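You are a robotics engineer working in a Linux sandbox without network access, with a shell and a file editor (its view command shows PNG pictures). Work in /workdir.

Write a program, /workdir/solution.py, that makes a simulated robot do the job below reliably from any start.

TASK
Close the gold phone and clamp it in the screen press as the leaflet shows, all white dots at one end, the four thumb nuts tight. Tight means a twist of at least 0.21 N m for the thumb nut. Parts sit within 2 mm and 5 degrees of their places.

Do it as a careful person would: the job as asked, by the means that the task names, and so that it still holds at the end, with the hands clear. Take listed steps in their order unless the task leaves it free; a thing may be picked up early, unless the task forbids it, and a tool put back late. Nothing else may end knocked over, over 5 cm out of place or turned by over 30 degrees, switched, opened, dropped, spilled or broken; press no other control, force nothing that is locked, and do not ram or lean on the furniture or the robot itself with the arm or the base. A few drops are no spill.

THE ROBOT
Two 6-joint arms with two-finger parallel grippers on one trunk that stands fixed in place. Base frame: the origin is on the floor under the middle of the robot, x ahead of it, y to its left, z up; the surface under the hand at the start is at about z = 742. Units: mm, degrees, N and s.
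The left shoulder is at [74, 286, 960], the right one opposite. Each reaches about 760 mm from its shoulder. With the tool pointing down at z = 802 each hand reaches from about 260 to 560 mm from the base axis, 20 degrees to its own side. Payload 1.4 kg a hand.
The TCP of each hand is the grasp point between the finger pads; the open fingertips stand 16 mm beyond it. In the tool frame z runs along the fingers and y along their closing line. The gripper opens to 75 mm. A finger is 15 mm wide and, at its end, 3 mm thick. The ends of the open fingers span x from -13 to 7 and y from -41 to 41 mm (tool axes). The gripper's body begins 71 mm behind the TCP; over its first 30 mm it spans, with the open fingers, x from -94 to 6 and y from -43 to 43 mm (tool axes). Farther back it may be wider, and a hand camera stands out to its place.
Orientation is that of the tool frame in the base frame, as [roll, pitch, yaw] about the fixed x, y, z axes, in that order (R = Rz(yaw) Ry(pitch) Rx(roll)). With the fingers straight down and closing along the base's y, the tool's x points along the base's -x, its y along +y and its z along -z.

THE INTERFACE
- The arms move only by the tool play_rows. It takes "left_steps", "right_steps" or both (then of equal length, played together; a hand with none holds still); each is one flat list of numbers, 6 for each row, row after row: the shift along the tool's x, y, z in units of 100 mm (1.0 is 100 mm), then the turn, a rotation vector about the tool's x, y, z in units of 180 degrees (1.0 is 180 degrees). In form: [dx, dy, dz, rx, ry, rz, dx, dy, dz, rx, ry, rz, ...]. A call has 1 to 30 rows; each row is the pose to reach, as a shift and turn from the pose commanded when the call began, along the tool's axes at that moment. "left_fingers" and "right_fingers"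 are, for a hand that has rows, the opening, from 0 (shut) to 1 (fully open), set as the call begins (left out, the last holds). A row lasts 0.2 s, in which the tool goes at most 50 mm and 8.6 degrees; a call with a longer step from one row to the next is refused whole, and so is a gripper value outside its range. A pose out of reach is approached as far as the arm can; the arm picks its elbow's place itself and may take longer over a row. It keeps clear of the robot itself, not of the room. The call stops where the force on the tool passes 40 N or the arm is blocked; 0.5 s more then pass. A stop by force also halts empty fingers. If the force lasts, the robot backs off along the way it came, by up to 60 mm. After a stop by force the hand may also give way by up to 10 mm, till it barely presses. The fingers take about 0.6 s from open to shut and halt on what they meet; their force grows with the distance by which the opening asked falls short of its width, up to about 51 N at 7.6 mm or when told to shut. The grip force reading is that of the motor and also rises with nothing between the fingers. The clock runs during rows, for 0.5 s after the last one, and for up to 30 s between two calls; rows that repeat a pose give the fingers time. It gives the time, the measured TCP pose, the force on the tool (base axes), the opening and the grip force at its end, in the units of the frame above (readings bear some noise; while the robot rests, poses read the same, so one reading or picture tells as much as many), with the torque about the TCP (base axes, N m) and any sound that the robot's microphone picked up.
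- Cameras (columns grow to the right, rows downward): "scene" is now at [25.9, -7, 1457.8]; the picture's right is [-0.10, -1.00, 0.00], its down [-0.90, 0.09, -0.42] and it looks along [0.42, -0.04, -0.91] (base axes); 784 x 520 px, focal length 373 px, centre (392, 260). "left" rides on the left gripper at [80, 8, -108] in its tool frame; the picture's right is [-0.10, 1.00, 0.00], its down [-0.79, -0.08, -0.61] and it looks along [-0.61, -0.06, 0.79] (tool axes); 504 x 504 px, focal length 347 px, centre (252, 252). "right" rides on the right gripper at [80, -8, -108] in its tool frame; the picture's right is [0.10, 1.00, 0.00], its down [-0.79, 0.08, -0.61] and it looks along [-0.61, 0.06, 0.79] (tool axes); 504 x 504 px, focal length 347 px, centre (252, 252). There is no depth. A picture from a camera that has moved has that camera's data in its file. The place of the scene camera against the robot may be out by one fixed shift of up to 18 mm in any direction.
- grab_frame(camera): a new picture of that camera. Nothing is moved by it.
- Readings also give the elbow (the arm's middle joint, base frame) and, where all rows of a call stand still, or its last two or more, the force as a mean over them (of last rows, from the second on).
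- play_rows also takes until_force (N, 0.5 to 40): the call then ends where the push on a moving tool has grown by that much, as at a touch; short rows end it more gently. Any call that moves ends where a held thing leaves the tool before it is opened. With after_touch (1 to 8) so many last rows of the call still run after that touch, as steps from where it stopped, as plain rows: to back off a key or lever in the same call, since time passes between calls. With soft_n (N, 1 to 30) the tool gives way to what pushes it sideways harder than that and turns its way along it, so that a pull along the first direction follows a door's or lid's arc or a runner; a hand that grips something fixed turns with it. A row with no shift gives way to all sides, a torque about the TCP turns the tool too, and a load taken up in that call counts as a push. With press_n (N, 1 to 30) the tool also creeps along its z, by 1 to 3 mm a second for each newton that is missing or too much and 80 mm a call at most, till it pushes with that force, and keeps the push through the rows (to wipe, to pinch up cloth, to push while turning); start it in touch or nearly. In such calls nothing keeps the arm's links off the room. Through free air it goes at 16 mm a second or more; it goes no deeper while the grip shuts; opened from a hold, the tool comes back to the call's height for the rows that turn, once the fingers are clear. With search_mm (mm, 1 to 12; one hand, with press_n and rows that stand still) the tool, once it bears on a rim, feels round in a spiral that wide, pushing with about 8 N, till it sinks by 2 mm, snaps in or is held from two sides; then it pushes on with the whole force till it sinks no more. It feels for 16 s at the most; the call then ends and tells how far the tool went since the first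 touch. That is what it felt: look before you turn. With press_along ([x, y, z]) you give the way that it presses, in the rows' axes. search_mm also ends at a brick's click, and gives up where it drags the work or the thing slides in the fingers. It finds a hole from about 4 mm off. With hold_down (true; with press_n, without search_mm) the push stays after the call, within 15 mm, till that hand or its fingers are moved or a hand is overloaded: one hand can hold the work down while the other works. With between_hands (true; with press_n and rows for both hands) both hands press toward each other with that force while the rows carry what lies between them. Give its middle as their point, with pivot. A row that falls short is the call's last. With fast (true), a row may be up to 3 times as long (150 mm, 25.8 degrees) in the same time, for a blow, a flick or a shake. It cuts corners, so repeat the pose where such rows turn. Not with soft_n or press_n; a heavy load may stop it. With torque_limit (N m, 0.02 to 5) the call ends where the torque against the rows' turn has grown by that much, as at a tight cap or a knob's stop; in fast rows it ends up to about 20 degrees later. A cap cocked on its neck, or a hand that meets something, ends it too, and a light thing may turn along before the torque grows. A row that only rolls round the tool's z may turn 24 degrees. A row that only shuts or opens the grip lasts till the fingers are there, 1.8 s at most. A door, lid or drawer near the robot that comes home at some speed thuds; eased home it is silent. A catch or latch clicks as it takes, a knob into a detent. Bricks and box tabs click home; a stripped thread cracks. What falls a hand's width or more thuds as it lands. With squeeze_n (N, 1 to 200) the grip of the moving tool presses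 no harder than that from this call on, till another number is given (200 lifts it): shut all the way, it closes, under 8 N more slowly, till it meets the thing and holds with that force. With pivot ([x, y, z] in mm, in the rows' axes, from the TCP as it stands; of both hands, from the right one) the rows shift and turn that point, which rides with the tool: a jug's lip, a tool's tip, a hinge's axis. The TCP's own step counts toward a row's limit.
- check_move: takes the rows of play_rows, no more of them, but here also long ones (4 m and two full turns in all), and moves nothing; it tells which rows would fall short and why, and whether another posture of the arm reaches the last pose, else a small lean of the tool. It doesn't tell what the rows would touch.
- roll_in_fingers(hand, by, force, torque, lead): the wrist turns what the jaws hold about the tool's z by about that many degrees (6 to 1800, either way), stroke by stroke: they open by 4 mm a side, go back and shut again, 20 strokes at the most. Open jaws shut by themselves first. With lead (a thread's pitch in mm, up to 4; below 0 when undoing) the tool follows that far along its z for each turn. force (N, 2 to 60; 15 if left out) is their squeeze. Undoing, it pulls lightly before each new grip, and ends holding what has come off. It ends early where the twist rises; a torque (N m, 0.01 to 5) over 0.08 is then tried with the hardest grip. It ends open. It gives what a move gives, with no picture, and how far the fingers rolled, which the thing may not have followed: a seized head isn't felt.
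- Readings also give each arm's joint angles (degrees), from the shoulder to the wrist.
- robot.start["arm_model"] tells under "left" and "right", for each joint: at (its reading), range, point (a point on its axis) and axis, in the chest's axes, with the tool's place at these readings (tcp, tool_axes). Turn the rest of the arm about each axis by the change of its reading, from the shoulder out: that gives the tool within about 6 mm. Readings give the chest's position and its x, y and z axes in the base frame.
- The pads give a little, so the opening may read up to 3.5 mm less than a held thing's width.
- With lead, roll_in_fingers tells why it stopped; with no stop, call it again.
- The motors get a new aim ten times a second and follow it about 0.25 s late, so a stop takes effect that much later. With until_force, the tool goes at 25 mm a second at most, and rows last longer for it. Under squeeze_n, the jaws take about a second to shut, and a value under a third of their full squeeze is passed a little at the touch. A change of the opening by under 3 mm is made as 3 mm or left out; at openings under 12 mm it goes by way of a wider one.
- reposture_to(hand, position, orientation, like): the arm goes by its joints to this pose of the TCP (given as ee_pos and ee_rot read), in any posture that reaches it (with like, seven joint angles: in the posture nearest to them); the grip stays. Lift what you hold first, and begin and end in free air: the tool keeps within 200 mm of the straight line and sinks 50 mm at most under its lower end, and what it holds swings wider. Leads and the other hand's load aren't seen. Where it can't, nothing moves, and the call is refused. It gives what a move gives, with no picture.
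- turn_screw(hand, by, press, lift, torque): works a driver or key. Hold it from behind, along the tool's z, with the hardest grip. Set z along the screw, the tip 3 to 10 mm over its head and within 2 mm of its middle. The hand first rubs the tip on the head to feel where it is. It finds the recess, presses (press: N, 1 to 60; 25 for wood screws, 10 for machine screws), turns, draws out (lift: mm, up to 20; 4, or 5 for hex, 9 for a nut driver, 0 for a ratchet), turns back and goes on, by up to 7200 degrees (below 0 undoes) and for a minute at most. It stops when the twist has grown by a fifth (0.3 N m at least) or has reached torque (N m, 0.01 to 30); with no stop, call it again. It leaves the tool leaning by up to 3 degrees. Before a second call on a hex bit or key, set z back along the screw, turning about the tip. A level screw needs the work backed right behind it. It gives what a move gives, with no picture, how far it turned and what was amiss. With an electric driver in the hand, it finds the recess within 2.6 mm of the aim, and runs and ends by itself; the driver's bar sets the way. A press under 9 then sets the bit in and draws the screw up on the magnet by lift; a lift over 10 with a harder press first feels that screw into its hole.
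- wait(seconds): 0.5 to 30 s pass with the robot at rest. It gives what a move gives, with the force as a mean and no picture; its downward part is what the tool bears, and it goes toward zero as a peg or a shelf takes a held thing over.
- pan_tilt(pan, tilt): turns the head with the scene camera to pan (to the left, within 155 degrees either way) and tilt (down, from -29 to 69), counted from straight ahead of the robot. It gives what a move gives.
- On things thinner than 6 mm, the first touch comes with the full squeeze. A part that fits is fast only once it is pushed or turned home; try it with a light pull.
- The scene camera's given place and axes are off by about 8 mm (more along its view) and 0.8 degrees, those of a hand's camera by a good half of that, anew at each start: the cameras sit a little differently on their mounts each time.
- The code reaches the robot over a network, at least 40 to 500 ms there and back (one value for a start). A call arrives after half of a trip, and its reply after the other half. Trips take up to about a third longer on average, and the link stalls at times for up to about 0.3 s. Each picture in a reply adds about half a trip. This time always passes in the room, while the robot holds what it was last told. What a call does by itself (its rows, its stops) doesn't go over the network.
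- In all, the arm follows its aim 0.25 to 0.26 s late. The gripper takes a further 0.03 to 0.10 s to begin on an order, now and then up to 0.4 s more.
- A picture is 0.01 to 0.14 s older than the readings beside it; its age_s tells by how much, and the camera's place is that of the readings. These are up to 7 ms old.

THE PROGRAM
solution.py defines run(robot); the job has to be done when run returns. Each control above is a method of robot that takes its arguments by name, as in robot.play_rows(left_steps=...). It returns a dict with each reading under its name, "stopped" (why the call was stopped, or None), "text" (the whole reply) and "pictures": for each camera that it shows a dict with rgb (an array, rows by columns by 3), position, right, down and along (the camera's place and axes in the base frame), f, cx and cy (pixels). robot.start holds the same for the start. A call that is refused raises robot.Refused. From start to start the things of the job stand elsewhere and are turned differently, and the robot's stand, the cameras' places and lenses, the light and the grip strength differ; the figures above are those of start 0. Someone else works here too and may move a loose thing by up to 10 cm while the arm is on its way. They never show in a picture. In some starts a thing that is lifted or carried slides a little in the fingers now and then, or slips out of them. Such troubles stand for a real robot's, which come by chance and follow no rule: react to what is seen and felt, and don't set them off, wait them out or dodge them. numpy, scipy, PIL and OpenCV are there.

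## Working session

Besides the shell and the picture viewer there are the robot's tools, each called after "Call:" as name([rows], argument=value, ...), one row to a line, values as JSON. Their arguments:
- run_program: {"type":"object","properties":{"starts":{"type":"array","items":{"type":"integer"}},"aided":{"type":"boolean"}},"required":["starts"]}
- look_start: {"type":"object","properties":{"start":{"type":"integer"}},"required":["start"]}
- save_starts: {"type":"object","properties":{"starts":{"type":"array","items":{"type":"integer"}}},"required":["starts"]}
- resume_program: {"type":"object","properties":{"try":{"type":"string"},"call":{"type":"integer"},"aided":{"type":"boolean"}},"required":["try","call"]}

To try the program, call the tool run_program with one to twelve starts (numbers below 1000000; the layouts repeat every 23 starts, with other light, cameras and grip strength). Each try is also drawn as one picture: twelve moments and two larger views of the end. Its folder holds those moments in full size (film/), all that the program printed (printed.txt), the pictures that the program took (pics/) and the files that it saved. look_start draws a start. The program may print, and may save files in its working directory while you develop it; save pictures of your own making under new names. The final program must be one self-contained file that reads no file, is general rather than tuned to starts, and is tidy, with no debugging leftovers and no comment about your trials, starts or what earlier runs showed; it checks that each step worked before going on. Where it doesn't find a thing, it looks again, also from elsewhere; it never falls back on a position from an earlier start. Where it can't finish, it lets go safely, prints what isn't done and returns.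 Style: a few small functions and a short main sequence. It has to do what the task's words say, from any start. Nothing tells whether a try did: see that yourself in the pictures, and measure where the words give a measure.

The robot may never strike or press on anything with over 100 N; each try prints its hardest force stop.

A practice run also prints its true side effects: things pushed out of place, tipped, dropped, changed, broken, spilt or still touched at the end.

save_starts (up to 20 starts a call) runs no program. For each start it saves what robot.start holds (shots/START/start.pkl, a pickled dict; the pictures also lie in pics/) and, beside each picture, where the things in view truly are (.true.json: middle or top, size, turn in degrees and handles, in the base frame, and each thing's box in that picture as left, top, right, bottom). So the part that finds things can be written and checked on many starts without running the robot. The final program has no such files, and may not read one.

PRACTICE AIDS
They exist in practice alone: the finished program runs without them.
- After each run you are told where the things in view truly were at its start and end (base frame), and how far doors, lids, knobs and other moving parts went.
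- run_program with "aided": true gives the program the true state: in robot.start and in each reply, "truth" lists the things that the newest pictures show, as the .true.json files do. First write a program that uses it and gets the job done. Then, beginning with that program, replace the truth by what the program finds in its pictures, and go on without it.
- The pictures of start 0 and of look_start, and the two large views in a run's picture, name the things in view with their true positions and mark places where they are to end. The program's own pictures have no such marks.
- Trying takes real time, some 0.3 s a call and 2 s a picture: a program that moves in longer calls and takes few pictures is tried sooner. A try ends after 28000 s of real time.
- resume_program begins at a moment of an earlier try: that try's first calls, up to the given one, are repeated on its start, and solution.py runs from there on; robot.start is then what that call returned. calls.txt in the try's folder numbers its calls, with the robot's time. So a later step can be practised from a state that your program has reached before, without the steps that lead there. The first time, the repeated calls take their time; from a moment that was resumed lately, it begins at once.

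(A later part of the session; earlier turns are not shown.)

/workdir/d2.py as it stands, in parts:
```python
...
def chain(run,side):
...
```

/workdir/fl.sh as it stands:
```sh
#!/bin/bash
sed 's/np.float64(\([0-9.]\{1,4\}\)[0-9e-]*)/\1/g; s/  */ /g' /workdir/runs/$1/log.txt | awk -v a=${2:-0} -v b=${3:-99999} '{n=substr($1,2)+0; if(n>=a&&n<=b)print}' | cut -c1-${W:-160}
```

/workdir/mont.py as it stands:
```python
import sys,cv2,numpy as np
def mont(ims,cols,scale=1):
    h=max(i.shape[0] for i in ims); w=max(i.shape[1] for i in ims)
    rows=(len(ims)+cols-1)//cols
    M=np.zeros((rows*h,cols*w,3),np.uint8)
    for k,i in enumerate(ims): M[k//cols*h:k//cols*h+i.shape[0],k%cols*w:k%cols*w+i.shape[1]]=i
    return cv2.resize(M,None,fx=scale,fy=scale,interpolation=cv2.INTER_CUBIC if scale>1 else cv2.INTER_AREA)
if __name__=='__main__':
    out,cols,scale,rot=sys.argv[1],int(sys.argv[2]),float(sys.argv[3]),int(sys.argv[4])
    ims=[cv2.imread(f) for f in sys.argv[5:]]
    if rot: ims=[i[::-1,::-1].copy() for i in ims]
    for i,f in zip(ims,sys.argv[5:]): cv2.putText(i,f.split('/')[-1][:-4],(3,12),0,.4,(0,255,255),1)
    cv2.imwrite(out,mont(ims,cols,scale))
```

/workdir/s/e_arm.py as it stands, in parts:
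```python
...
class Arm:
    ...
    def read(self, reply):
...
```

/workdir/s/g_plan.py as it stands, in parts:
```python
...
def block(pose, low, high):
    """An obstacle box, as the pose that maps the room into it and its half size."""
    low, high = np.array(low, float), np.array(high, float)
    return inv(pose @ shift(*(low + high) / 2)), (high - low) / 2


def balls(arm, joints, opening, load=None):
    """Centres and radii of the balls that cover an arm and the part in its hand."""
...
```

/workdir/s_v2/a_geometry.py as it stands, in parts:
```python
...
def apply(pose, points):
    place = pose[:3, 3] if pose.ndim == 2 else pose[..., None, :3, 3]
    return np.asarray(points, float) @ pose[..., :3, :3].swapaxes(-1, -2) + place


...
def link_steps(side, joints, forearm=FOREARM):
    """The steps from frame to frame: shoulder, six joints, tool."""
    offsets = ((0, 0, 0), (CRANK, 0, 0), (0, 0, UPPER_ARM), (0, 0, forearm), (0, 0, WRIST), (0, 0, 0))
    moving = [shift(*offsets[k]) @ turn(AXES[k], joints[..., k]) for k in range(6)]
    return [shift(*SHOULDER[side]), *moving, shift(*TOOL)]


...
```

Call:
run_program(starts=[8,9,10,12,13,14,15,16,17,20], aided=true)

```text
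start 8: the program ran to its end; ended at 1028 s after 577 calls; force stops 0; side effects: none; picture: runs/028_start8/film.png
truly, at the start (base frame, mm): screen press base middle [428.0, 255.0, 770.0], turned -56.0 degrees; pressing pad middle [357.0, 147.0, 744.0], turned -48.0 degrees; open gold phone middle [544.0, 153.0, 745.0], turned 38.0 degrees; small logic board middle [457.0, -118.0, 744.0], turned 22.0 degrees; narrow silver battery middle [350.0, 9.0, 744.0], turned 62.0 degrees; small phone screen middle [609.0, 93.0, 751.0], turned 45.0 degrees; pressing pad middle [269.0, 120.0, 744.0], turned -45.0 degrees; press plate middle [295.0, 384.0, 756.0], turned 46.0 degrees; thumb nut middle [466.0, 69.0, 749.0], turned -64.0 degrees; thumb nut middle [415.0, -29.0, 749.0], turned -167.0 degrees; thumb nut middle [467.0, 0.0, 749.0], turned -146.0 degrees; thumb nut middle [212.0, 239.0, 749.0], turned 91.0 degrees; tablet battery middle [219.0, 481.0, 745.0], turned -45.0 degrees; press leaflet middle [671.0, 364.0, 873.0], turned -45.0 degrees
truly, at the end (base frame, mm): screen press base middle [428.0, 255.0, 770.0], turned -56.0 degrees; press plate middle [427.0, 255.0, 791.0], turned 124.0 degrees; thumb nut middle [425.0, 340.0, 790.0], turned 163.0 degrees; thumb nut middle [505.0, 220.0, 791.0], turned 58.0 degrees; thumb nut middle [351.0, 290.0, 791.0], turned 111.0 degrees; thumb nut middle [212.0, 239.0, 749.0], turned 91.0 degrees; tablet battery middle [219.0, 481.0, 745.0], turned -45.0 degrees; tablet battery middle [163.0, 537.0, 745.0], turned -45.0 degrees; antenna block middle [-60.0, 520.0, 745.0], turned -45.0 degrees; open tablet middle [21.0, 643.0, 755.0], turned -45.0 degrees; tablet speaker middle [-103.0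, 562.0, 745.0], turned -45.0 degrees; tablet leaflet middle [183.0, 805.0, 873.0], turned -45.0 degrees
Stopped: the left arm was stopped: out of reach. Not done: a nut, tightening the nuts

start 9: the program ran to its end; ended at 1936 s after 1092 calls; force stops 0; side effects: none; picture: runs/028_start9/film.png
truly, at the start (base frame, mm): screen press base middle [542.0, 121.0, 770.0], turned 32.0 degrees; pressing pad middle [265.0, 124.0, 744.0], turned -45.0 degrees; open gold phone middle [654.0, 39.0, 745.0], turned 45.0 degrees; small logic board middle [455.0, 26.0, 744.0], turned 175.0 degrees; narrow silver battery middle [464.0, -58.0, 744.0], turned -23.0 degrees; small phone screen middle [718.0, -25.0, 751.0], turned 45.0 degrees; pressing pad middle [375.0, 14.0, 744.0], turned -45.0 degrees; press plate middle [420.0, 253.0, 756.0], turned 42.0 degrees; thumb nut middle [492.0, -20.0, 749.0], turned -69.0 degrees; thumb nut middle [528.0, -108.0, 749.0], turned -5.0 degrees; thumb nut middle [583.0, -40.0, 749.0], turned -135.0 degrees; thumb nut middle [370.0, 119.0, 749.0], turned -55.0 degrees; shield can middle [194.0, 251.0, 744.0], turned -45.0 degrees; tablet main board middle [223.0, 329.0, 751.0], turned -45.0 degrees; tablet battery middle [325.0, 375.0, 745.0], turned -45.0 degrees; tablet battery middle [269.0, 431.0, 745.0], turned -45.0 degrees
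truly, at the end (base frame, mm): screen press base middle [542.0, 121.0, 770.0], turned 32.0 degrees; press plate middle [542.0, 120.0, 791.0], turned 32.0 degrees; thumb nut middle [458.0, 121.0, 790.0], turned -91.0 degrees; thumb nut middle [627.0, 120.0, 790.0], turned 11.0 degrees; thumb nut middle [580.0, 197.0, 790.0], turned -125.0 degrees; thumb nut middle [505.0, 45.0, 790.0], turned -70.0 degrees; tablet main board middle [223.0, 329.0, 751.0], turned -45.0 degrees; tablet battery middle [269.0, 431.0, 745.0], turned -45.0 degrees; tablet battery middle [325.0, 375.0, 745.0], turned -45.0 degrees; shield can middle [194.0, 251.0, 744.0], turned -45.0 degrees; open tablet middle [127.0, 537.0, 755.0], turned -45.0 degrees; tablet leaflet middle [289.0, 699.0, 873.0], turned -45.0 degrees

start 10: the program ran to its end; ended at 1382 s after 923 calls; force stops 0; side effects: none; picture: runs/028_start10/film.png
truly, at the start (base frame, mm): screen press base middle [507.0, 141.0, 770.0], turned 59.0 degrees; pressing pad middle [236.0, 171.0, 744.0], turned -43.0 degrees; open gold phone middle [619.0, 74.0, 745.0], turned 45.0 degrees; small logic board middle [518.0, -152.0, 744.0], turned 46.0 degrees; narrow silver battery middle [473.0, -95.0, 744.0], turned -140.0 degrees; small phone screen middle [674.0, 15.0, 751.0], turned 47.0 degrees; pressing pad middle [348.0, 63.0, 744.0], turned -55.0 degrees; press plate middle [424.0, 315.0, 756.0], turned -46.0 degrees; thumb nut middle [422.0, -20.0, 749.0], turned -28.0 degrees; thumb nut middle [563.0, -6.0, 749.0], turned 127.0 degrees; thumb nut middle [548.0, -102.0, 749.0], turned 105.0 degrees; thumb nut middle [347.0, 183.0, 749.0], turned 68.0 degrees; tablet main board middle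 [187.0, 364.0, 751.0], turned -45.0 degrees; tablet battery middle [290.0, 410.0, 745.0], turned -45.0 degrees; tablet battery middle [233.0, 467.0, 745.0], turned -45.0 degrees
truly, at the end (base frame, mm): screen press base middle [507.0, 141.0, 770.0], turned 59.0 degrees; press plate middle [507.0, 140.0, 791.0], turned -121.0 degrees; thumb nut middle [506.0, 226.0, 790.0], turned -21.0 degrees; thumb nut middle [431.0, 103.0, 790.0], turned 135.0 degrees; thumb nut middle [583.0, 179.0, 790.0], turned 128.0 degrees; thumb nut middle [508.0, 57.0, 790.0], turned -159.0 degrees; tablet main board middle [187.0, 364.0, 751.0], turned -45.0 degrees; tablet battery middle [233.0, 467.0, 745.0], turned -45.0 degrees; tablet battery middle [290.0, 410.0, 745.0], turned -45.0 degrees; open tablet middle [92.0, 573.0, 755.0], turned -45.0 degrees; tablet leaflet middle [254.0, 734.0, 873.0], turned -45.0 degrees

start 12: the program ran to its end; ended at 627 s after 442 calls; force stops 0; side effects: none; picture: runs/028_start12/film.png
truly, at the start (base frame, mm): screen press base middle [508.0, 122.0, 770.0], turned -50.0 degrees; pressing pad middle [257.0, 107.0, 744.0], turned -34.0 degrees; open gold phone middle [610.0, 22.0, 745.0], turned 46.0 degrees; small logic board middle [433.0, -5.0, 744.0], turned -133.0 degrees; narrow silver battery middle [447.0, -93.0, 744.0], turned -127.0 degrees; small phone screen middle [676.0, -59.0, 751.0], turned 49.0 degrees; pressing pad middle [341.0, -19.0, 744.0], turned -43.0 degrees; press plate middle [366.0, 219.0, 756.0], turned 43.0 degrees; thumb nut middle [487.0, -144.0, 749.0], turned -11.0 degrees; thumb nut middle [581.0, -139.0, 749.0], turned 44.0 degrees; thumb nut middle [629.0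, -190.0, 747.0], turned 60.0 degrees; thumb nut middle [403.0, 36.0, 749.0], turned -137.0 degrees; tablet main board middle [187.0, 293.0, 751.0], turned -45.0 degrees; tablet battery middle [290.0, 339.0, 745.0], turned -45.0 degrees; tablet battery middle [233.0, 396.0, 745.0], turned -45.0 degrees; press leaflet middle [629.0, 319.0, 873.0], turned -45.0 degrees
truly, at the end (base frame, mm): screen press base middle [508.0, 122.0, 770.0], turned -50.0 degrees; pressing pad middle [257.0, 107.0, 744.0], turned -34.0 degrees; open gold phone middle [508.0, 122.0, 766.0], turned -50.0 degrees; small phone screen middle [508.0, 122.0, 771.0], turned -50.0 degrees; pressing pad middle [508.0, 121.0, 760.0], turned -50.0 degrees; press plate middle [366.0, 219.0, 756.0], turned 43.0 degrees; thumb nut middle [487.0, -144.0, 749.0], turned -11.0 degrees; thumb nut middle [581.0, -139.0, 749.0], turned 44.0 degrees; thumb nut middle [629.0, -190.0, 747.0], turned 60.0 degrees; thumb nut middle [403.0, 36.0, 749.0], turned -137.0 degrees; tablet battery middle [233.0, 396.0, 745.0], turned -45.0 degrees; tablet main board middle [187.0, 293.0, 751.0], turned -45.0 degrees; open tablet middle [92.0, 502.0, 755.0], turned -45.0 degrees; tablet battery middle [290.0, 339.0, 745.0], turned -45.0 degrees; tablet leaflet middle [254.0, 664.0, 873.0], turned -45.0 degrees
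Stopped: the right arm was stopped: out of reach. Not done: second pad, plate, a nut, a nut, a nut, a nut, tightening the nuts

start 13: the program ran to its end; ended at 1690 s after 1129 calls; force stops 0; side effects: none; picture: runs/028_start13/film.png
truly, at the start (base frame, mm): screen press base middle [469.0, 211.0, 770.0], turned -13.0 degrees; pressing pad middle [203.0, 186.0, 744.0], turned -44.0 degrees; open gold phone middle [596.0, 106.0, 745.0], turned 49.0 degrees; small logic board middle [387.0, 96.0, 744.0], turned 94.0 degrees; narrow silver battery middle [298.0, 188.0, 744.0], turned 137.0 degrees; small phone screen middle [647.0, 46.0, 751.0], turned 45.0 degrees; pressing pad middle [325.0, 85.0, 744.0], turned -66.0 degrees; press plate middle [325.0, 339.0, 756.0], turned 47.0 degrees; thumb nut middle [532.0, 18.0, 749.0], turned 9.0 degrees; thumb nut middle [439.0, 56.0, 749.0], turned -54.0 degrees; thumb nut middle [240.0, 247.0, 749.0], turned 143.0 degrees; tablet battery middle [255.0, 445.0, 745.0], turned -45.0 degrees; tablet main board middle [152.0, 400.0, 751.0], turned -45.0 degrees; tablet battery middle [198.0, 502.0, 745.0], turned -45.0 degrees; press leaflet middle [674.0, 342.0, 873.0], turned -45.0 degrees
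truly, at the end (base frame, mm): screen press base middle [469.0, 211.0, 770.0], turned -13.0 degrees; pressing pad middle [469.0, 211.0, 760.0], turned -13.0 degrees; press plate middle [469.0, 211.0, 791.0], turned 167.0 degrees; thumb nut middle [389.0, 184.0, 790.0], turned -38.0 degrees; thumb nut middle [549.0, 239.0, 790.0], turned -57.0 degrees; thumb nut middle [529.0, 152.0, 790.0], turned 106.0 degrees; thumb nut middle [409.0, 271.0, 790.0], turned 137.0 degrees; tablet main board middle [152.0, 400.0, 751.0], turned -45.0 degrees; tablet battery middle [255.0, 445.0, 745.0], turned -45.0 degrees; tablet battery middle [198.0, 502.0, 745.0], turned -45.0 degrees; open tablet middle [57.0, 608.0, 755.0], turned -45.0 degrees; tablet leaflet middle [218.0, 770.0, 873.0], turned -45.0 degrees

start 14: the program ran to its end; ended at 1597 s after 877 calls; force stops 0; side effects: none; picture: runs/028_start14/film.png
truly, at the start (base frame, mm): screen press base middle [479.0, 247.0, 770.0], turned -44.0 degrees; pressing pad middle [230.0, 230.0, 744.0], turned -45.0 degrees; open gold phone middle [623.0, 148.0, 745.0], turned 52.0 degrees; small logic board middle [600.0, -56.0, 744.0], turned 128.0 degrees; narrow silver battery middle [520.0, -47.0, 744.0], turned 68.0 degrees; small phone screen middle [681.0, 86.0, 751.0], turned 46.0 degrees; pressing pad middle [363.0, 138.0, 744.0], turned -64.0 degrees; press plate middle [367.0, 374.0, 756.0], turned 44.0 degrees; thumb nut middle [490.0, 42.0, 749.0], turned 110.0 degrees; thumb nut middle [537.0, 92.0, 749.0], turned -32.0 degrees; thumb nut middle [565.0, 41.0, 749.0], turned 112.0 degrees; thumb nut middle [288.0, 266.0, 749.0], turned -170.0 degrees; tablet main board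 middle [187.0, 435.0, 751.0], turned -45.0 degrees; tablet battery middle [290.0, 481.0, 745.0], turned -45.0 degrees; tablet battery middle [233.0, 537.0, 745.0], turned -45.0 degrees; press leaflet middle [711.0, 348.0, 873.0], turned -46.0 degrees
truly, at the end (base frame, mm): screen press base middle [479.0, 247.0, 770.0], turned -44.0 degrees; pressing pad middle [479.0, 247.0, 760.0], turned -44.0 degrees; press plate middle [478.0, 246.0, 791.0], turned 136.0 degrees; thumb nut middle [562.0, 229.0, 790.0], turned -158.0 degrees; thumb nut middle [396.0, 265.0, 790.0], turned -120.0 degrees; thumb nut middle [459.0, 329.0, 790.0], turned 140.0 degrees; thumb nut middle [499.0, 164.0, 790.0], turned -109.0 degrees; tablet main board middle [187.0, 435.0, 751.0], turned -45.0 degrees; tablet battery middle [290.0, 481.0, 745.0], turned -45.0 degrees; tablet battery middle [233.0, 537.0, 745.0], turned -45.0 degrees; open tablet middle [92.0, 643.0, 755.0], turned -45.0 degrees; tablet leaflet middle [254.0, 805.0, 873.0], turned -45.0 degrees

start 15: the program ran to its end; ended at 1404 s after 875 calls; force stops 0; side effects: none; picture: runs/028_start15/film.png
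truly, at the start (base frame, mm): screen press base middle [497.0, 195.0, 770.0], turned -51.0 degrees; pressing pad middle [259.0, 150.0, 744.0], turned -60.0 degrees; open gold phone middle [595.0, 57.0, 745.0], turned 42.0 degrees; small logic board middle [465.0, 39.0, 744.0], turned 92.0 degrees; narrow silver battery middle [439.0, -69.0, 744.0], turned -32.0 degrees; small phone screen middle [674.0, 15.0, 751.0], turned 49.0 degrees; pressing pad middle [351.0, 21.0, 744.0], turned -72.0 degrees; press plate middle [368.0, 304.0, 756.0], turned 45.0 degrees; thumb nut middle [595.0, -65.0, 749.0], turned -150.0 degrees; thumb nut middle [509.0, -56.0, 749.0], turned -24.0 degrees; thumb nut middle [529.0, -124.0, 749.0], turned 53.0 degrees; thumb nut middle [413.0, 114.0, 749.0], turned 41.0 degrees; tablet battery middle [290.0, 410.0, 745.0], turned -45.0 degrees; tablet main board middle [187.0, 364.0, 751.0], turned -45.0 degrees; tablet battery middle [233.0, 467.0, 745.0], turned -45.0 degrees; press leaflet middle [649.0, 351.0, 873.0], turned -46.0 degrees
truly, at the end (base frame, mm): screen press base middle [497.0, 195.0, 770.0], turned -51.0 degrees; press plate middle [497.0, 195.0, 791.0], turned 128.0 degrees; thumb nut middle [507.0, 110.0, 790.0], turned -152.0 degrees; thumb nut middle [417.0, 223.0, 790.0], turned -18.0 degrees; thumb nut middle [488.0, 279.0, 790.0], turned 69.0 degrees; thumb nut middle [578.0, 166.0, 790.0], turned 23.0 degrees; tablet main board middle [187.0, 364.0, 751.0], turned -45.0 degrees; tablet battery middle [233.0, 467.0, 745.0], turned -45.0 degrees; tablet battery middle [290.0, 410.0, 745.0], turned -45.0 degrees; open tablet middle [92.0, 573.0, 755.0], turned -45.0 degrees; tablet leaflet middle [254.0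, 734.0, 873.0], turned -45.0 degrees

start 16: the program ran to its end; ended at 1455 s after 856 calls; force stops 0; side effects: none; picture: runs/028_start16/film.png
truly, at the start (base frame, mm): screen press base middle [493.0, 152.0, 770.0], turned -43.0 degrees; pressing pad middle [407.0, -23.0, 744.0], turned 44.0 degrees; open gold phone middle [619.0, 74.0, 745.0], turned 45.0 degrees; small logic board middle [427.0, -111.0, 744.0], turned 62.0 degrees; narrow silver battery middle [492.0, -55.0, 744.0], turned -47.0 degrees; small phone screen middle [682.0, 11.0, 751.0], turned 45.0 degrees; pressing pad middle [353.0, 90.0, 744.0], turned 109.0 degrees; press plate middle [368.0, 304.0, 756.0], turned 45.0 degrees; thumb nut middle [542.0, -4.0, 749.0], turned -175.0 degrees; thumb nut middle [525.0, -117.0, 749.0], turned 50.0 degrees; thumb nut middle [605.0, -106.0, 749.0], turned 43.0 degrees; thumb nut middle [277.0, 206.0, 749.0], turned 166.0 degrees; tablet battery middle [290.0, 410.0, 745.0], turned -45.0 degrees; tablet main board middle [187.0, 364.0, 751.0], turned -45.0 degrees; tablet battery middle [233.0, 467.0, 745.0], turned -45.0 degrees; press leaflet middle [720.0, 277.0, 873.0], turned -43.0 degrees
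truly, at the end (base frame, mm): screen press base middle [493.0, 152.0, 770.0], turned -43.0 degrees; press plate middle [492.0, 152.0, 791.0], turned 137.0 degrees; thumb nut middle [577.0, 136.0, 790.0], turned -179.0 degrees; thumb nut middle [471.0, 234.0, 790.0], turned 43.0 degrees; thumb nut middle [516.0, 70.0, 790.0], turned 41.0 degrees; thumb nut middle [410.0, 167.0, 790.0], turned 174.0 degrees; tablet main board middle [187.0, 364.0, 751.0], turned -45.0 degrees; tablet battery middle [233.0, 467.0, 745.0], turned -45.0 degrees; tablet battery middle [290.0, 410.0, 745.0], turned -45.0 degrees; open tablet middle [92.0, 573.0, 755.0], turned -45.0 degrees; tablet leaflet middle [254.0, 734.0, 873.0], turned -45.0 degrees

start 17: the program ran to its end; ended at 1406 s after 938 calls; force stops 0; side effects: none; picture: runs/028_start17/film.png
truly, at the start (base frame, mm): screen press base middle [493.0, 228.0, 770.0], turned -43.0 degrees; pressing pad middle [269.0, 192.0, 744.0], turned -40.0 degrees; open gold phone middle [618.0, 155.0, 745.0], turned 48.0 degrees; small logic board middle [434.0, 56.0, 744.0], turned -23.0 degrees; narrow silver battery middle [562.0, -43.0, 744.0], turned 151.0 degrees; small phone screen middle [682.0, 81.0, 751.0], turned 45.0 degrees; pressing pad middle [385.0, 128.0, 744.0], turned 41.0 degrees; press plate middle [398.0, 381.0, 756.0], turned -130.0 degrees; thumb nut middle [447.0, -11.0, 749.0], turned 46.0 degrees; thumb nut middle [528.0, 66.0, 749.0], turned -37.0 degrees; thumb nut middle [505.0, 4.0, 749.0], turned 146.0 degrees; thumb nut middle [260.0, 317.0, 749.0], turned -166.0 degrees; tablet main board middle [187.0, 435.0, 751.0], turned -45.0 degrees; tablet battery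 middle [290.0, 481.0, 745.0], turned -45.0 degrees; tablet battery middle [233.0, 537.0, 745.0], turned -45.0 degrees; press leaflet middle [696.0, 395.0, 873.0], turned -45.0 degrees
truly, at the end (base frame, mm): screen press base middle [493.0, 228.0, 770.0], turned -43.0 degrees; pressing pad middle [493.0, 228.0, 760.0], turned -43.0 degrees; press plate middle [493.0, 227.0, 791.0], turned -43.0 degrees; thumb nut middle [410.0, 244.0, 790.0], turned 55.0 degrees; thumb nut middle [576.0, 212.0, 790.0], turned -37.0 degrees; thumb nut middle [471.0, 310.0, 790.0], turned 178.0 degrees; thumb nut middle [515.0, 146.0, 790.0], turned -84.0 degrees; tablet main board middle [187.0, 435.0, 751.0], turned -45.0 degrees; tablet battery middle [290.0, 481.0, 745.0], turned -45.0 degrees; tablet battery middle [233.0, 537.0, 745.0], turned -45.0 degrees; open tablet middle [92.0, 643.0, 755.0], turned -45.0 degrees; tablet leaflet middle [254.0, 805.0, 873.0], turned -45.0 degrees

start 20: the program ran to its end; ended at 2063 s after 1280 calls; force stops 0; side effects: none; picture: runs/028_start20/film.png
truly, at the start (base frame, mm): screen press base middle [546.0, 154.0, 770.0], turned -46.0 degrees; pressing pad middle [270.0, 135.0, 744.0], turned -47.0 degrees; open gold phone middle [659.0, 31.0, 745.0], turned 40.0 degrees; small logic board middle [486.0, 42.0, 744.0], turned 132.0 degrees; narrow silver battery middle [634.0, -135.0, 744.0], turned -90.0 degrees; small phone screen middle [718.0, -25.0, 751.0], turned 45.0 degrees; pressing pad middle [383.0, 23.0, 744.0], turned -44.0 degrees; press plate middle [407.0, 253.0, 756.0], turned 49.0 degrees; thumb nut middle [546.0, 15.0, 749.0], turned -128.0 degrees; thumb nut middle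 [474.0, -44.0, 749.0], turned 67.0 degrees; thumb nut middle [562.0, -101.0, 749.0], turned -168.0 degrees; thumb nut middle [401.0, 97.0, 749.0], turned -70.0 degrees; shield can middle [194.0, 251.0, 744.0], turned -45.0 degrees; tablet main board middle [223.0, 329.0, 751.0], turned -45.0 degrees; tablet battery middle [325.0, 375.0, 745.0], turned -45.0 degrees; tablet battery middle [269.0, 431.0, 745.0], turned -45.0 degrees
truly, at the end (base frame, mm): screen press base middle [546.0, 154.0, 770.0], turned -46.0 degrees; press plate middle [546.0, 154.0, 791.0], turned 134.0 degrees; thumb nut middle [528.0, 237.0, 790.0], turned -133.0 degrees; thumb nut middle [628.0, 133.0, 790.0], turned 68.0 degrees; thumb nut middle [564.0, 71.0, 790.0], turned -178.0 degrees; thumb nut middle [464.0, 174.0, 790.0], turned -74.0 degrees; tablet main board middle [223.0, 329.0, 751.0], turned -45.0 degrees; tablet battery middle [269.0, 431.0, 745.0], turned -45.0 degrees; tablet battery middle [325.0, 375.0, 745.0], turned -45.0 degrees; shield can middle [194.0, 251.0, 744.0], turned -45.0 degrees; open tablet middle [127.0, 537.0, 755.0], turned -45.0 degrees; tablet leaflet middle [289.0, 699.0, 873.0], turned -45.0 degrees
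```

```bash
cd /workdir; for s in 8 9 10 12 13 14 15 16 17 20; do echo "== $s"; grep -h "TROUBLE" runs/028_start$s/log.txt | cut -c1-100 | head -12; done; grep -h "TEXT" runs/028_start8/log.txt | grep reach | head -3;  grep -h "TEXT" runs/028_start12/log.txt | grep reach | head -3
```

```text
== 8
[507 927s] TROUBLE the left arm was stopped: out of reach
[514 937s] TROUBLE the left arm was stopped: out of reach
[521 947s] TROUBLE the left arm was stopped: out of reach
[528 957s] TROUBLE the left arm was stopped: out of reach
[535 967s] TROUBLE the left arm was stopped: out of reach
[542 977s] TROUBLE the left arm was stopped: out of reach
[549 987s] TROUBLE the left arm was stopped: out of reach
[556 997s] TROUBLE the left arm was stopped: out of reach
[563 1007s] TROUBLE the left arm was stopped: out of reach
[570 1017s] TROUBLE the left arm was stopped: out of reach
== 9
== 10
[233 345s] TROUBLE the battery is not where it was
== 12
[145 226s] TROUBLE the battery is not where it was
[250 358s] TROUBLE the battery does not go down
[372 524s] TROUBLE the right arm was stopped: out of reach
[379 534s] TROUBLE the right arm was stopped: out of reach
[386 545s] TROUBLE the right arm was stopped: out of reach
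[393 555s] TROUBLE the right arm was stopped: out of reach
[400 565s] TROUBLE the right arm was stopped: out of reach
[407 577s] TROUBLE the right arm was stopped: out of reach
[414 587s] TROUBLE the right arm was stopped: out of reach
[421 598s] TROUBLE the right arm was stopped: out of reach
[428 608s] TROUBLE the right arm was stopped: out of reach
[435 618s] TROUBLE the right arm was stopped: out of reach
== 13
[267 394s] TROUBLE the right arm was stopped: stopped in row 4 (right hand): the held thing left the
[271 403s] TROUBLE the right arm was stopped: stopped in row 16 (right hand): the arm was blocked; t
[542 825s] TROUBLE the nut does not go down
== 14
[39 85s] TROUBLE the left arm was stopped: stopped in row 4 (left hand): the held thing left the too
== 15
== 16
[41 84s] TROUBLE the left arm was stopped: stopped in row 7 (left hand): the held thing left the too
[136 244s] TROUBLE the right arm was stopped: stopped in row 20 (right hand): the held thing left th
[295 484s] TROUBLE the left arm was stopped: stopped in row 4 (left hand): the held thing left the t
== 17
== 20
[309 505s] TROUBLE the battery does not go down
[916 1526s] TROUBLE the nut does not go down
[507 927s] TEXT left hand out of reach, approached as far as the arm can: row 5 (row 5: the arm would meet the robot's body; short by 6.0 mm and 1.0 degrees)
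[514 937s] TEXT left hand out of reach, approached as far as the arm can: row 5 (row 5: the arm would meet the robot's body; short by 12.0 mm and 2.0 degrees)
[521 947s] TEXT left hand out of reach, approached as far as the arm can: row 5 (row 5: the arm would meet the robot's body; short by 11.0 mm and 2.0 degrees)
[372 524s] TEXT right hand out of reach, approached as far as the arm can: row 8 (row 8: the arm would meet the robot's body; short by 4.0 mm and 0.0 degrees)
[379 534s] TEXT right hand out of reach, approached as far as the arm can: row 4 (row 4: the arm would meet the robot's body; short by 14.0 mm and 2.0 degrees)
[386 545s] TEXT right hand out of reach, approached as far as the arm can: row 4 (row 4: the arm would meet the robot's body; short by 11.0 mm and 1.0 degrees)
```

```bash
cd /workdir && W=220 ./fl.sh 028_start8 498 520; W=220 ./fl.sh 028_start12 364 382; cat jj.py; grep -h "TEXT" runs/027_start*/log.txt runs/026*/log.txt runs/023*/log.txt | grep reach | cut -c1-220 | head
```

```text
[498 907s] steer [-1.21 1.34 -1.77 0.26 0.22 -0.04]
[499 912s] stroke 225.00 2031.37 25.40 -0.01 [ 0.23 -0.03 -0.67 0.3 -0.11 -0.23] true yaw -83 z 791 [783.0, 798.0] plate [427.0, 255.0] 124 [777.0, 805.0]
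[500 915s] steer [ 0.57 1.25 1.02 0.34 -0.3 -0.01]
[501 918s] stroke 113.63 2145.88 25.60 -0.01 [-0.41 2.9 -0.39 0.64 0.36 -0.13] true yaw 163 z 790 [783.0, 798.0] plate [427.0, 255.0] 124 [777.0, 805.0]
[502 918s] pic 103 robot:0.93/43 robot:0.87/41 base:0.99/54 plate:0.84/110 nut:0.93/59 nut:0.99/41 nut:0.75/55
[502 918s] behind 0.31 0.75
[503 921s] MARK run down
[503 921s] plan nut left direct off -0 az 105 lean 0 0.01 0.01 0.02 [-34. 9. 141. 30. 0. 45.] [-22. 43. 71. 66. -0. 20.]
[504 922s] vantage 0.53 260.00 0.00 135.00
[504 922s] route 10.00 1.30 20.08 [20.08 21.16]
[506 925s] pic 104 mat:0.64/6 robot:0.95/42 robot:0.05/33 base:0.57/37 plate:0.63/18 nut:0.95/79
[506 925s] pic 104 mat:0.64/6 robot:0.95/42 robot:0.06/32 base:0.49/34 plate:0.54/18 nut:0.96/77
[506 925s] second look [0.94, 0.57] [0.96, 0.48]
[506 925s] route 0.00 0.00 9.00 [22.41 9. ]
[507 927s] TEXT left hand out of reach, approached as far as the arm can: row 5 (row 5: the arm would meet the robot's body; short by 6.0 mm and 1.0 degrees)
[507 927s] TROUBLE the left arm was stopped: out of reach
[507 927s] MARK trouble
[510 932s] plan nut left direct off -0 az 105 lean 0 0.01 0.01 0.02 [-34. 9. 141. 30. 0. 46.] [-26. 32. 89. 58. -0. 106.]
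[511 933s] vantage 0.53 260.00 0.00 135.00
[511 933s] route 0.00 0.00 8.31 [ 8.31 21.26]
[513 935s] pic 105 mat:0.59/5 robot:0.87/42 robot:0.03/29 base:0.65/33 plate:0.69/14 nut:0.95/5 nut:0.97/79
[513 935s] pic 105 mat:0.59/5 robot:0.87/42 robot:0.03/30 base:0.65/33 plate:0.69/13 nut:0.96/79
[513 935s] second look [0.96, 0.64] [0.95, 0.64]
[513 935s] route 0.00 0.00 8.83 [18.26 8.83]
[514 937s] TEXT left hand out of reach, approached as far as the arm can: row 5 (row 5: the arm would meet the robot's body; short by 12.0 mm and 2.0 degrees)
[514 937s] TROUBLE the left arm was stopped: out of reach
[514 937s] MARK trouble
[517 942s] plan nut left direct off -0 az 105 lean 0 0.01 0.01 0.02 [-34. 9. 141. 30. 0. 46.] [-16. 42. 73. 65. 0. -34.]
[518 943s] vantage 0.52 260.00 0.00 135.00
[518 943s] route 0.00 0.00 5.46 [ 5.46 21.22]
[520 945s] pic 106 mat:0.63/5 robot:0.91/42 robot:0.05/30 base:0.68/36 plate:0.75/15 nut:0.99/6 nut:0.97/79
[520 945s] route 0.00 0.00 9.31 [18.78 9.31]
[364 508s] pic 79 robot:0.75/41 robot:0.90/41 base:0.85/151 scree:0.98/89 phone:0.60/25 nut:0.99/9 nut:0.91/12
[364 508s] misfit screen [ 0.74 0.37 0.19 0.32 -0.16 -0.04] 0.98
[367 511s] pic 80 mat:0.89/6 robot:0.77/50 robot:0.80/47 base:0.90/183 scree:0.93/99 phone:0.52/24 nut:0.99/41
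[367 511s] misfit screen [ 0.36 0.19 -0.16 0.04 -0.1 -0.03] 0.93
[367 511s] MARK screen
[367 511s] plan pad right via off 2 az -0 lean 8 0.02 0.28 1.90 [ 68. 52. 66. 58. -7. -74.] [ 60. 44. 80. 51. -7. -71.]
[367 511s] route 15.00 0.00 -7.35 [-7.35 64.31]
[369 518s] vantage 0.30 160.00 0.00 135.00
[369 518s] route 10.00 1.90 29.16 [85. 29.16]
[371 522s] pic 81 mat:0.46/13 robot:0.01/48 robot:0.42/51 plate:1.00/66 pad:1.00/137
[371 522s] route 6.00 0.00 1.67 [31.66 5.68]
[372 524s] TEXT right hand out of reach, approached as far as the arm can: row 8 (row 8: the arm would meet the robot's body; short by 4.0 mm and 0.0 degrees)
[372 524s] TROUBLE the right arm was stopped: out of reach
[372 524s] MARK trouble
[375 528s] plan pad right via off 2 az -0 lean 8 0.02 0.28 1.90 [ 68. 52. 65. 59. -7. -74.] [ 60. 44. 80. 51. -7. -71.]
[376 530s] vantage 0.31 160.00 0.00 135.00
[376 530s] route 3.00 0.00 4.25 [ 5.13 27.91]
[378 533s] pic 82 mat:0.43/13 robot:0.13/51 robot:0.43/50 plate:1.00/68 pad:1.00/148
[378 533s] route 3.00 0.00 3.05 [26.77 5.81]
[379 534s] TEXT right hand out of reach, approached as far as the arm can: row 4 (row 4: the arm would meet the robot's body; short by 14.0 mm and 2.0 degrees)
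[379 534s] TROUBLE the right arm was stopped: out of reach
[379 534s] MARK trouble
[382 538s] plan pad right via off 2 az -0 lean 8 0.02 0.28 1.90 [ 68. 52. 65. 59. -7. -74.] [ 60. 44. 80. 51. -7. -71.]
from d2 import *
run,side,a,b=sys.argv[1],sys.argv[2],int(sys.argv[3]),int(sys.argv[4])
for c in chain(run,side):
    if a<=c['n']<=b:
        r=c['r']; print(c['n'],len(c['Q'])-1,'q',c['q'],'lag',c['Q'][-1]-c['q'],'F',r[side+'_wrist_force'],r[side+'_gripper_width'])
[427 870s] TEXT right hand out of reach, approached as far as the arm can: row 14 (row 14: the arm would meet the robot's body; short by 4.0 mm and 1.0 degrees)
[1086 1627s] TEXT left hand out of reach, approached as far as the arm can: row 1 (row 1: the arm can't take that pose from this posture; short by 0.0 mm and 3.0 degrees)
```

```bash
cd /workdir && cat > t15.py <<'E'
from d2 import *
class A:
    def __init__(s,side): s.side=side
    def frames(s,q): return list(itertools.accumulate(link_steps(s.side,q),np.matmul))
deck=block(np.eye(4), (-200, -440, 850), (160, 440, 900))
def each(side,q,op):
    c,r=balls(A(side),q,op); into,half=deck; b=np.abs(apply(into,c))-half
    d=norm(np.maximum(b,0),axis=-1)+np.minimum(b.max(-1),0)-r
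    return c,r,d
for run,side,ns in (('028_start8','left',(507,514,521)),('028_start12','right',(372,379,386)),('027_start0','right',(427,))):
    for c in chain(run,side):
        if c['n'] in ns:
            op=c['r'][side+'_gripper_width']
            print(run,c['n'],[l for l in c['r']['text'].split('\n') if 'reach' in l][0][-90:])
            for k,q in enumerate(c['Q']):
                C,r,d=each(side,q,op); i=d.argsort()[:2]
                if k>len(c['Q'])-7: print('  ',k,q.round(),i,d[i],C[i[0]],r[i[0]])
E
python3 t15.py 2>&1 | tail -60
```

```text
028_start8 507 m can: row 5 (row 5: the arm would meet the robot's body; short by 6.0 mm and 1.0 degrees)
   1 [-35. -16. 128.  68.   0.  61.] [25 24] [10.25 16.28] [179.07 209.17 909.37] 11.0
   2 [-35. -12. 130.  62.   0.  58.] [27 26] [8.26 9.71] [181.04 197.48 909.93] 15.0
   3 [-34.  -6. 134.  51.  -0.  52.] [29 26] [6.14 7.56] [188.74 222.26 904.81] 23.0
   4 [-34.  -2. 137.  45.   0.  48.] [29 26] [3.64 4.96] [186.64 221.67 886.36] 23.0
   5 [-34.  -0. 138.  42.   0.  46.] [29 26] [1.87 3.24] [184.87 221.75 876.65] 23.0
   6 [-34.   1. 139.  40.   0.  45.] [29 26] [0.82 3.6 ] [183.82 221.87 871.9 ] 23.0
028_start8 514  can: row 5 (row 5: the arm would meet the robot's body; short by 12.0 mm and 2.0 degrees)
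   1 [-35. -15. 131.  65.   0.  59.] [25 27] [2.9  4.32] [173.9  212.11 893.37] 11.0
   2 [-35. -10. 133.  58.   0.  55.] [26 27] [1.73 1.85] [176.73 235.13 894.74] 15.0
   3 [-34.  -3. 137.  47.   0.  49.] [29 26] [1.08 2.16] [184.08 224.73 890.75] 23.0
   4 [-33.   1. 139.  41.   0.  46.] [29 26] [-0.5   1.77] [182.5 224.1 872.9] 23.0
   5 [-33.   3. 140.  38.   0.  44.] [29 34] [-1.95  2.69] [181.05 224.11 863.49] 23.0
   6 [-33.   4. 140.  36.   0.  44.] [29 34] [-2.84 -0.25] [180.16 224.19 858.88] 23.0
028_start8 521  can: row 5 (row 5: the arm would meet the robot's body; short by 11.0 mm and 2.0 degrees)
   1 [-35. -13. 134.  60.   0.  55.] [27 26] [-4.29 -4.16] [170.71 203.91 899.04] 15.0
   2 [-34.  -8. 136.  53.   0.  52.] [26 29] [-1.04 -1.01] [173.96 235.08 878.33] 15.0
   3 [-33.  -0. 139.  42.   0.  46.] [29 26] [-1.05  0.89] [181.95 225.07 874.28] 23.0
   4 [-33.   4. 141.  35.   0.  43.] [29 34] [-2.44 -0.78] [180.56 224.37 856.32] 23.0
   5 [-33.   7. 141.  32.   0.  41.] [34 29] [-5.7  -3.58] [178.3  327.76 887.14] 24.0
   6 [-33.   8. 142.  30.   0.  41.] [34 29] [-8.32 -3.1 ] [175.68 327.77 882.5 ] 24.0
028_start12 372 m can: row 8 (row 8: the arm would meet the robot's body; short by 4.0 mm and 0.0 degrees)
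   5 [ 68.  42.  62.  73.  -6. -76.] [17 16] [-2.29 16.89] [165.33 108.47 913.71] 17.0
   6 [ 68.  42.  62.  72.  -6. -75.] [17 32] [-6.16 15.38] [165.96 109.62 909.06] 17.0
   7 [ 68.  46.  63.  68.  -7. -75.] [17 32] [-7.86 -1.12] [169.14 116.59 879.69] 17.0
   8 [ 68.  48.  64.  65.  -7. -74.] [17 32] [-6.42  0.07] [170.58 119.56 863.43] 17.0
   9 [ 68.  49.  64.  64.  -7. -74.] [17 32] [-6.04  0.56] [170.96 121.01 854.54] 17.0
   10 [ 68.  50.  64.  63.  -7. -74.] [17 32] [-6.22  0.41] [170.78 121.75 850.06] 17.0
028_start12 379  can: row 4 (row 4: the arm would meet the robot's body; short by 14.0 mm and 2.0 degrees)
   1 [ 69.  46.  57.  76.  -2. -82.] [17 32] [-7.92 10.  ] [168.73 111.04 902.51] 17.0
   2 [ 68.  46.  60.  72.  -5. -78.] [17 32] [-7.92  1.82] [169.08 113.35 889.84] 17.0
   3 [ 68.  50.  62.  66.  -6. -76.] [17 32] [-5.89  0.21] [171.11 119.95 855.47] 17.0
   4 [ 68.  52.  63.  63.  -7. -74.] [17 32] [-0.07  1.71] [171.99 122.61 838.05] 17.0
   5 [ 67.  53.  63.  61.  -8. -73.] [32 17] [2.42 7.69] [185.42 131.15 853.11] 23.0
   6 [ 67.  53.  64.  61.  -8. -73.] [32 17] [ 2.74 11.89] [185.68 131.48 848.38] 23.0
028_start12 386  can: row 4 (row 4: the arm would meet the robot's body; short by 11.0 mm and 1.0 degrees)
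   1 [ 69.  47.  61.  70.  -4. -79.] [17 32] [-7.19 -2.78] [169.81 113.65 875.74] 17.0
   2 [ 68.  48.  63.  66.  -6. -76.] [17 32] [-6.93 -1.09] [170.07 116.26 862.26] 17.0
   3 [ 68.  52.  64.  61.  -8. -73.] [32 17] [1.97 6.59] [184.97 130.97 854.28] 23.0
   4 [ 67.  55.  64.  58.  -9. -72.] [32 17] [ 6.45 22.85] [186.26 133.36 836.67] 23.0
   5 [ 67.  56.  65.  56.  -9. -71.] [32 17] [12.27 31.98] [186.84 134.34 827.12] 23.0
   6 [ 67.  56.  65.  55.  -9. -70.] [32 17] [15.67 36.55] [187.06 134.75 822.37] 23.0
027_start0 427 can: row 14 (row 14: the arm would meet the robot's body; short by 4.0 mm and 1.0 degrees)
   16 [ 30. -40. 122.  83.  -0.   0.] [ 7 18] [39.22 39.54] [ 164.66 -235.1   941.96] 3.0
   17 [ 30. -37. 117.  87.  -0.  -0.] [ 7 18] [54.87 55.02] [ 162.04 -238.03  957.83] 3.0
   18 [ 30. -35. 112.  91.  -0.  -0.] [ 7 18] [70.77 70.85] [ 160.88 -238.7   973.77] 3.0
   19 [ 30. -33. 110.  92.  -0.  -0.] [ 7 18] [79.56 79.74] [ 164.28 -236.73  982.45] 3.0
   20 [ 30. -33. 108.  93.  -0.  -0.] [ 7 18] [84.34 84.57] [ 166.13 -235.67  987.12] 3.0
   21 [ 30. -32. 108.  93.  -0.  -0.] [ 7 18] [86.72 86.97] [ 167.05 -235.13  989.44] 3.0
```

```bash
cd /workdir && W=200 ./fl.sh 028_start13 262 276 | grep -v steer; python3 - <<'E' 2>&1 | tail -40
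exec(open('t15.py').read().split('for run,side')[0])
for run,side,ns in (('028_start13','right',(271,)),('027_start0','right',(427,))):
    for c in chain(run,side):
        if c['n'] in ns:
            op=c['r'][side+'_gripper_width']
            print(run,c['n'],c['r']['stopped'],c['q'].round(),c['r'][side+'_wrist_force'])
            for k,q in enumerate(c['Q']):
                C,r,d=each(side,q,op); i=d.argsort()[:2]
                if k>10: print('  ',k,q.round(),i,d[i],C[i[0]],r[i[0]])
E
```

```text
[264 390s] pick miss [ 0.67 0.13 0.15 0.01 -0.33 0.15]
[265 392s] grip screen 57.70 57.20
[266 392s] pic 63 mat:0.14/6 robot:0.93/46 robot:0.75/47 base:0.15/24 scree:0.04/56 nut:0.01/52
[266 392s] pic 63 mat:0.95/6 robot:0.89/46 robot:0.76/45 base:0.62/26 scree:0.05/53 nut:0.82/64
[266 392s] second look [0.03, 0.14] [0.04, 0.62]
[266 392s] held [ 1.74 0. -0.38 -0.11 0.54 -0. ] 0.05
[267 394s] STOPPED stopped in row 4 (right hand): the held thing left the tool; the commanded pose is now the measured one
[267 394s] TROUBLE the right arm was stopped: stopped in row 4 (right hand): the held thing left the tool; the commanded pose is now the measured one
[267 394s] MARK trouble
[270 398s] route 15.00 1.90 22.87 [22.87 99.73]
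[271 403s] STOPPED stopped in row 16 (right hand): the arm was blocked; the commanded pose is now the measured one
[271 403s] TROUBLE the right arm was stopped: stopped in row 16 (right hand): the arm was blocked; the commanded pose is now the measured one
[271 403s] MARK trouble
[274 407s] route 0.00 0.00 99.66 [140.32 99.66]
028_start13 271 stopped in row 16 (right hand): the arm was blocked; the commanded pose is now the measured one [ 29. -34. 110.  82.  -0.  -2.] [-0.6, 1.0, -2.1]
   11 [ 29. -10. 100.  72.  -4.  -4.] [7 9] [131.17 133.54] [ 275.86 -153.94  967.67] 3.0
   12 [ 29. -18. 103.  79.  -3.  -2.] [7 9] [106.69 111.73] [ 236.31 -177.32  978.79] 3.0
   13 [ 30. -26. 106.  86.  -1.  -1.] [7 8] [90.23 94.23] [ 196.89 -201.68  985.62] 3.0
   14 [ 30. -30. 107.  90.  -0.  -0.] [7 8] [85.94 88.66] [ 175.47 -215.38  987.58] 3.0
   15 [ 30. -33. 108.  92.   0.   0.] [7 8] [85.21 87.13] [ 163.92 -222.91  988.12] 3.0
   16 [ 30. -34. 108.  93.   0.   0.] [ 7 18] [85.26 86.41] [ 158.22 -226.75  988.26] 3.0
027_start0 427 None [ 33. -34. 120.  82.   1.  -6.] [2.1, 1.6, 1.6]
   11 [ 40. -11. 103.  76.   1. -20.] [7 9] [ 97.51 100.47] [ 244.96 -166.61  953.7 ] 3.0
   12 [ 38. -19. 109.  78.   1. -15.] [ 7 18] [75.49 78.87] [ 218.34 -193.51  952.51] 3.0
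   13 [ 35. -27. 115.  80.   1. -10.] [ 7 18] [52.86 55.19] [ 191.1  -216.52  946.4 ] 3.0
   14 [ 32. -36. 121.  82.   0.  -5.] [ 7 18] [32.92 33.53] [ 164.22 -235.39  935.68] 3.0
   15 [ 31. -41. 125.  79.  -0.  -1.] [ 7 18] [26.33 27.16] [ 167.41 -233.48  928.38] 3.0
   16 [ 30. -40. 122.  83.  -0.   0.] [ 7 18] [39.22 39.54] [ 164.66 -235.1   941.96] 3.0
   17 [ 30. -37. 117.  87.  -0.  -0.] [ 7 18] [54.87 55.02] [ 162.04 -238.03  957.83] 3.0
   18 [ 30. -35. 112.  91.  -0.  -0.] [ 7 18] [70.77 70.85] [ 160.88 -238.7   973.77] 3.0
   19 [ 30. -33. 110.  92.  -0.  -0.] [ 7 18] [79.56 79.74] [ 164.28 -236.73  982.45] 3.0
   20 [ 30. -33. 108.  93.  -0.  -0.] [ 7 18] [84.34 84.57] [ 166.13 -235.67  987.12] 3.0
   21 [ 30. -32. 108.  93.  -0.  -0.] [ 7 18] [86.72 86.97] [ 167.05 -235.13  989.44] 3.0
```

```bash
cd /workdir && cat tt.py sv.py | head -50; python3 tt.py 028_start13 screen 255 285 2>&1 | tail -32; python3 jj.py 028_start13 right 268 276;  python3 jj.py 028_start13 left 200 276 | tail -2
```

```text
"""tt.py run name a b : truth of a thing by call (when it changes)"""
from d2 import *
run,name,a,b=sys.argv[1],sys.argv[2],int(sys.argv[3]),int(sys.argv[4]); last=None
for nm,kw,r,n in calls(run):
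    if a<=n<=b and r.get('truth'):
        s=' | '.join('%s yaw %s z %s tilt %s'%(t['centre'],t['yaw'],t['foot_top_z'],t.get('tilt')) for t in r['truth'] if name in t['name'] and 'tablet' not in t['name'] and ('press' not in t['name'] or name in('base','plate','pad')))
        if s!=last: print(n,nm,s)
        last=s
"""sv.py run cols scale [crop=x0,x1,y0,y1] [raw] pics..."""
from d2 import *
run,cols,scale=sys.argv[1],int(sys.argv[2]),float(sys.argv[3]); a=sys.argv[4:]; crop=None; raw=False
if a[0].startswith('crop='): crop=[int(x) for x in a.pop(0)[5:].split(',')]
if a[0]=='raw': raw=True; a.pop(0)
g=static(run); ims=[]
for i in map(int,a):
    if i not in g.keys: continue
    v,T=g(i)
    if raw:
        im=cv2.resize(v.rgb[:,:,::-1].astype(np.uint8),None,fx=scale,fy=scale,interpolation=cv2.INTER_CUBIC)
        if crop: im=im[int(crop[2]*scale):int(crop[3]*scale),int(crop[0]*scale):int(crop[1]*scale)].copy()
    else: im=draw(v,T,scale=scale,crop=crop)
    cv2.putText(im,str(i),(4,16),0,.6,(0,255,255),2); ims.append(im)
cv2.imwrite('/workdir/pics/m.png',mont(ims,cols))
255 play_rows [647.0, 46.0, 751.0] yaw 45.0 z [749.0, 752.0] tilt 0
265 play_rows [647.0, 46.0, 751.0] yaw 44.0 z [749.0, 752.0] tilt 0
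267 play_rows [648.0, 50.0, 751.0] yaw 46.0 z [749.0, 752.0] tilt 0
269 5 q [ 24.54  74.88  26.29  42.79 -15.72 -13.94] lag [ 0.07 -1.2   0.04  0.17  0.08  0.06] F [7.3, 2.7, -2.1] 28.1
270 3 q [ 24.45  74.47  22.75  47.26 -15.77 -13.87] lag [ 0.11 -1.38 -0.29  0.51  0.07 -0.05] F [-3.5, -0.7, -1.2] 28.1
271 16 q [ 29.11 -33.65 109.75  81.89  -0.01  -1.75] lag [ 1.06 -0.05 -1.33 11.6   0.44  2.1 ] F [-0.6, 1.0, -2.1] 28.1
273 5 q [ 29.08 -32.88 107.28  85.17   0.39  -1.9 ] lag [ 0.02  0.39  0.38 -0.79 -0.37  0.13] F [-1.7, 0.1, -1.7] 34.2
274 3 q [ 29.02 -30.82  99.9   91.18   0.86  -2.05] lag [ 0.12  0.26  0.54 -0.71 -0.42  0.24] F [-0.4, 0.0, -1.2] 34.2
275 8 q [ 29.66 -33.18 106.54  94.64   0.61  -0.43] lag [ 0.34  0.18  1.46 -1.64 -0.61  0.43] F [0.2, -1.7, 0.6] 34.2
251 3 q [-13.01  47.92  61.96  63.89  -2.1   -1.81] lag [-0.13 -1.05 -0.78  0.9   0.01 -0.01] F [4.0, -2.0, -2.9] 39.1
253 16 q [ 34.6  -15.51 103.74  91.96  -0.3   -0.  ] lag [ 0.4   0.21  0.26 -0.45  0.3   0.  ] F [-1.6, 0.7, 0.8] 39.1
```

```bash
cd /workdir && python3 sv.py 028_start13 4 1 61 62 63 64 2>&1 | tail -3
```

```text
(no output)
```

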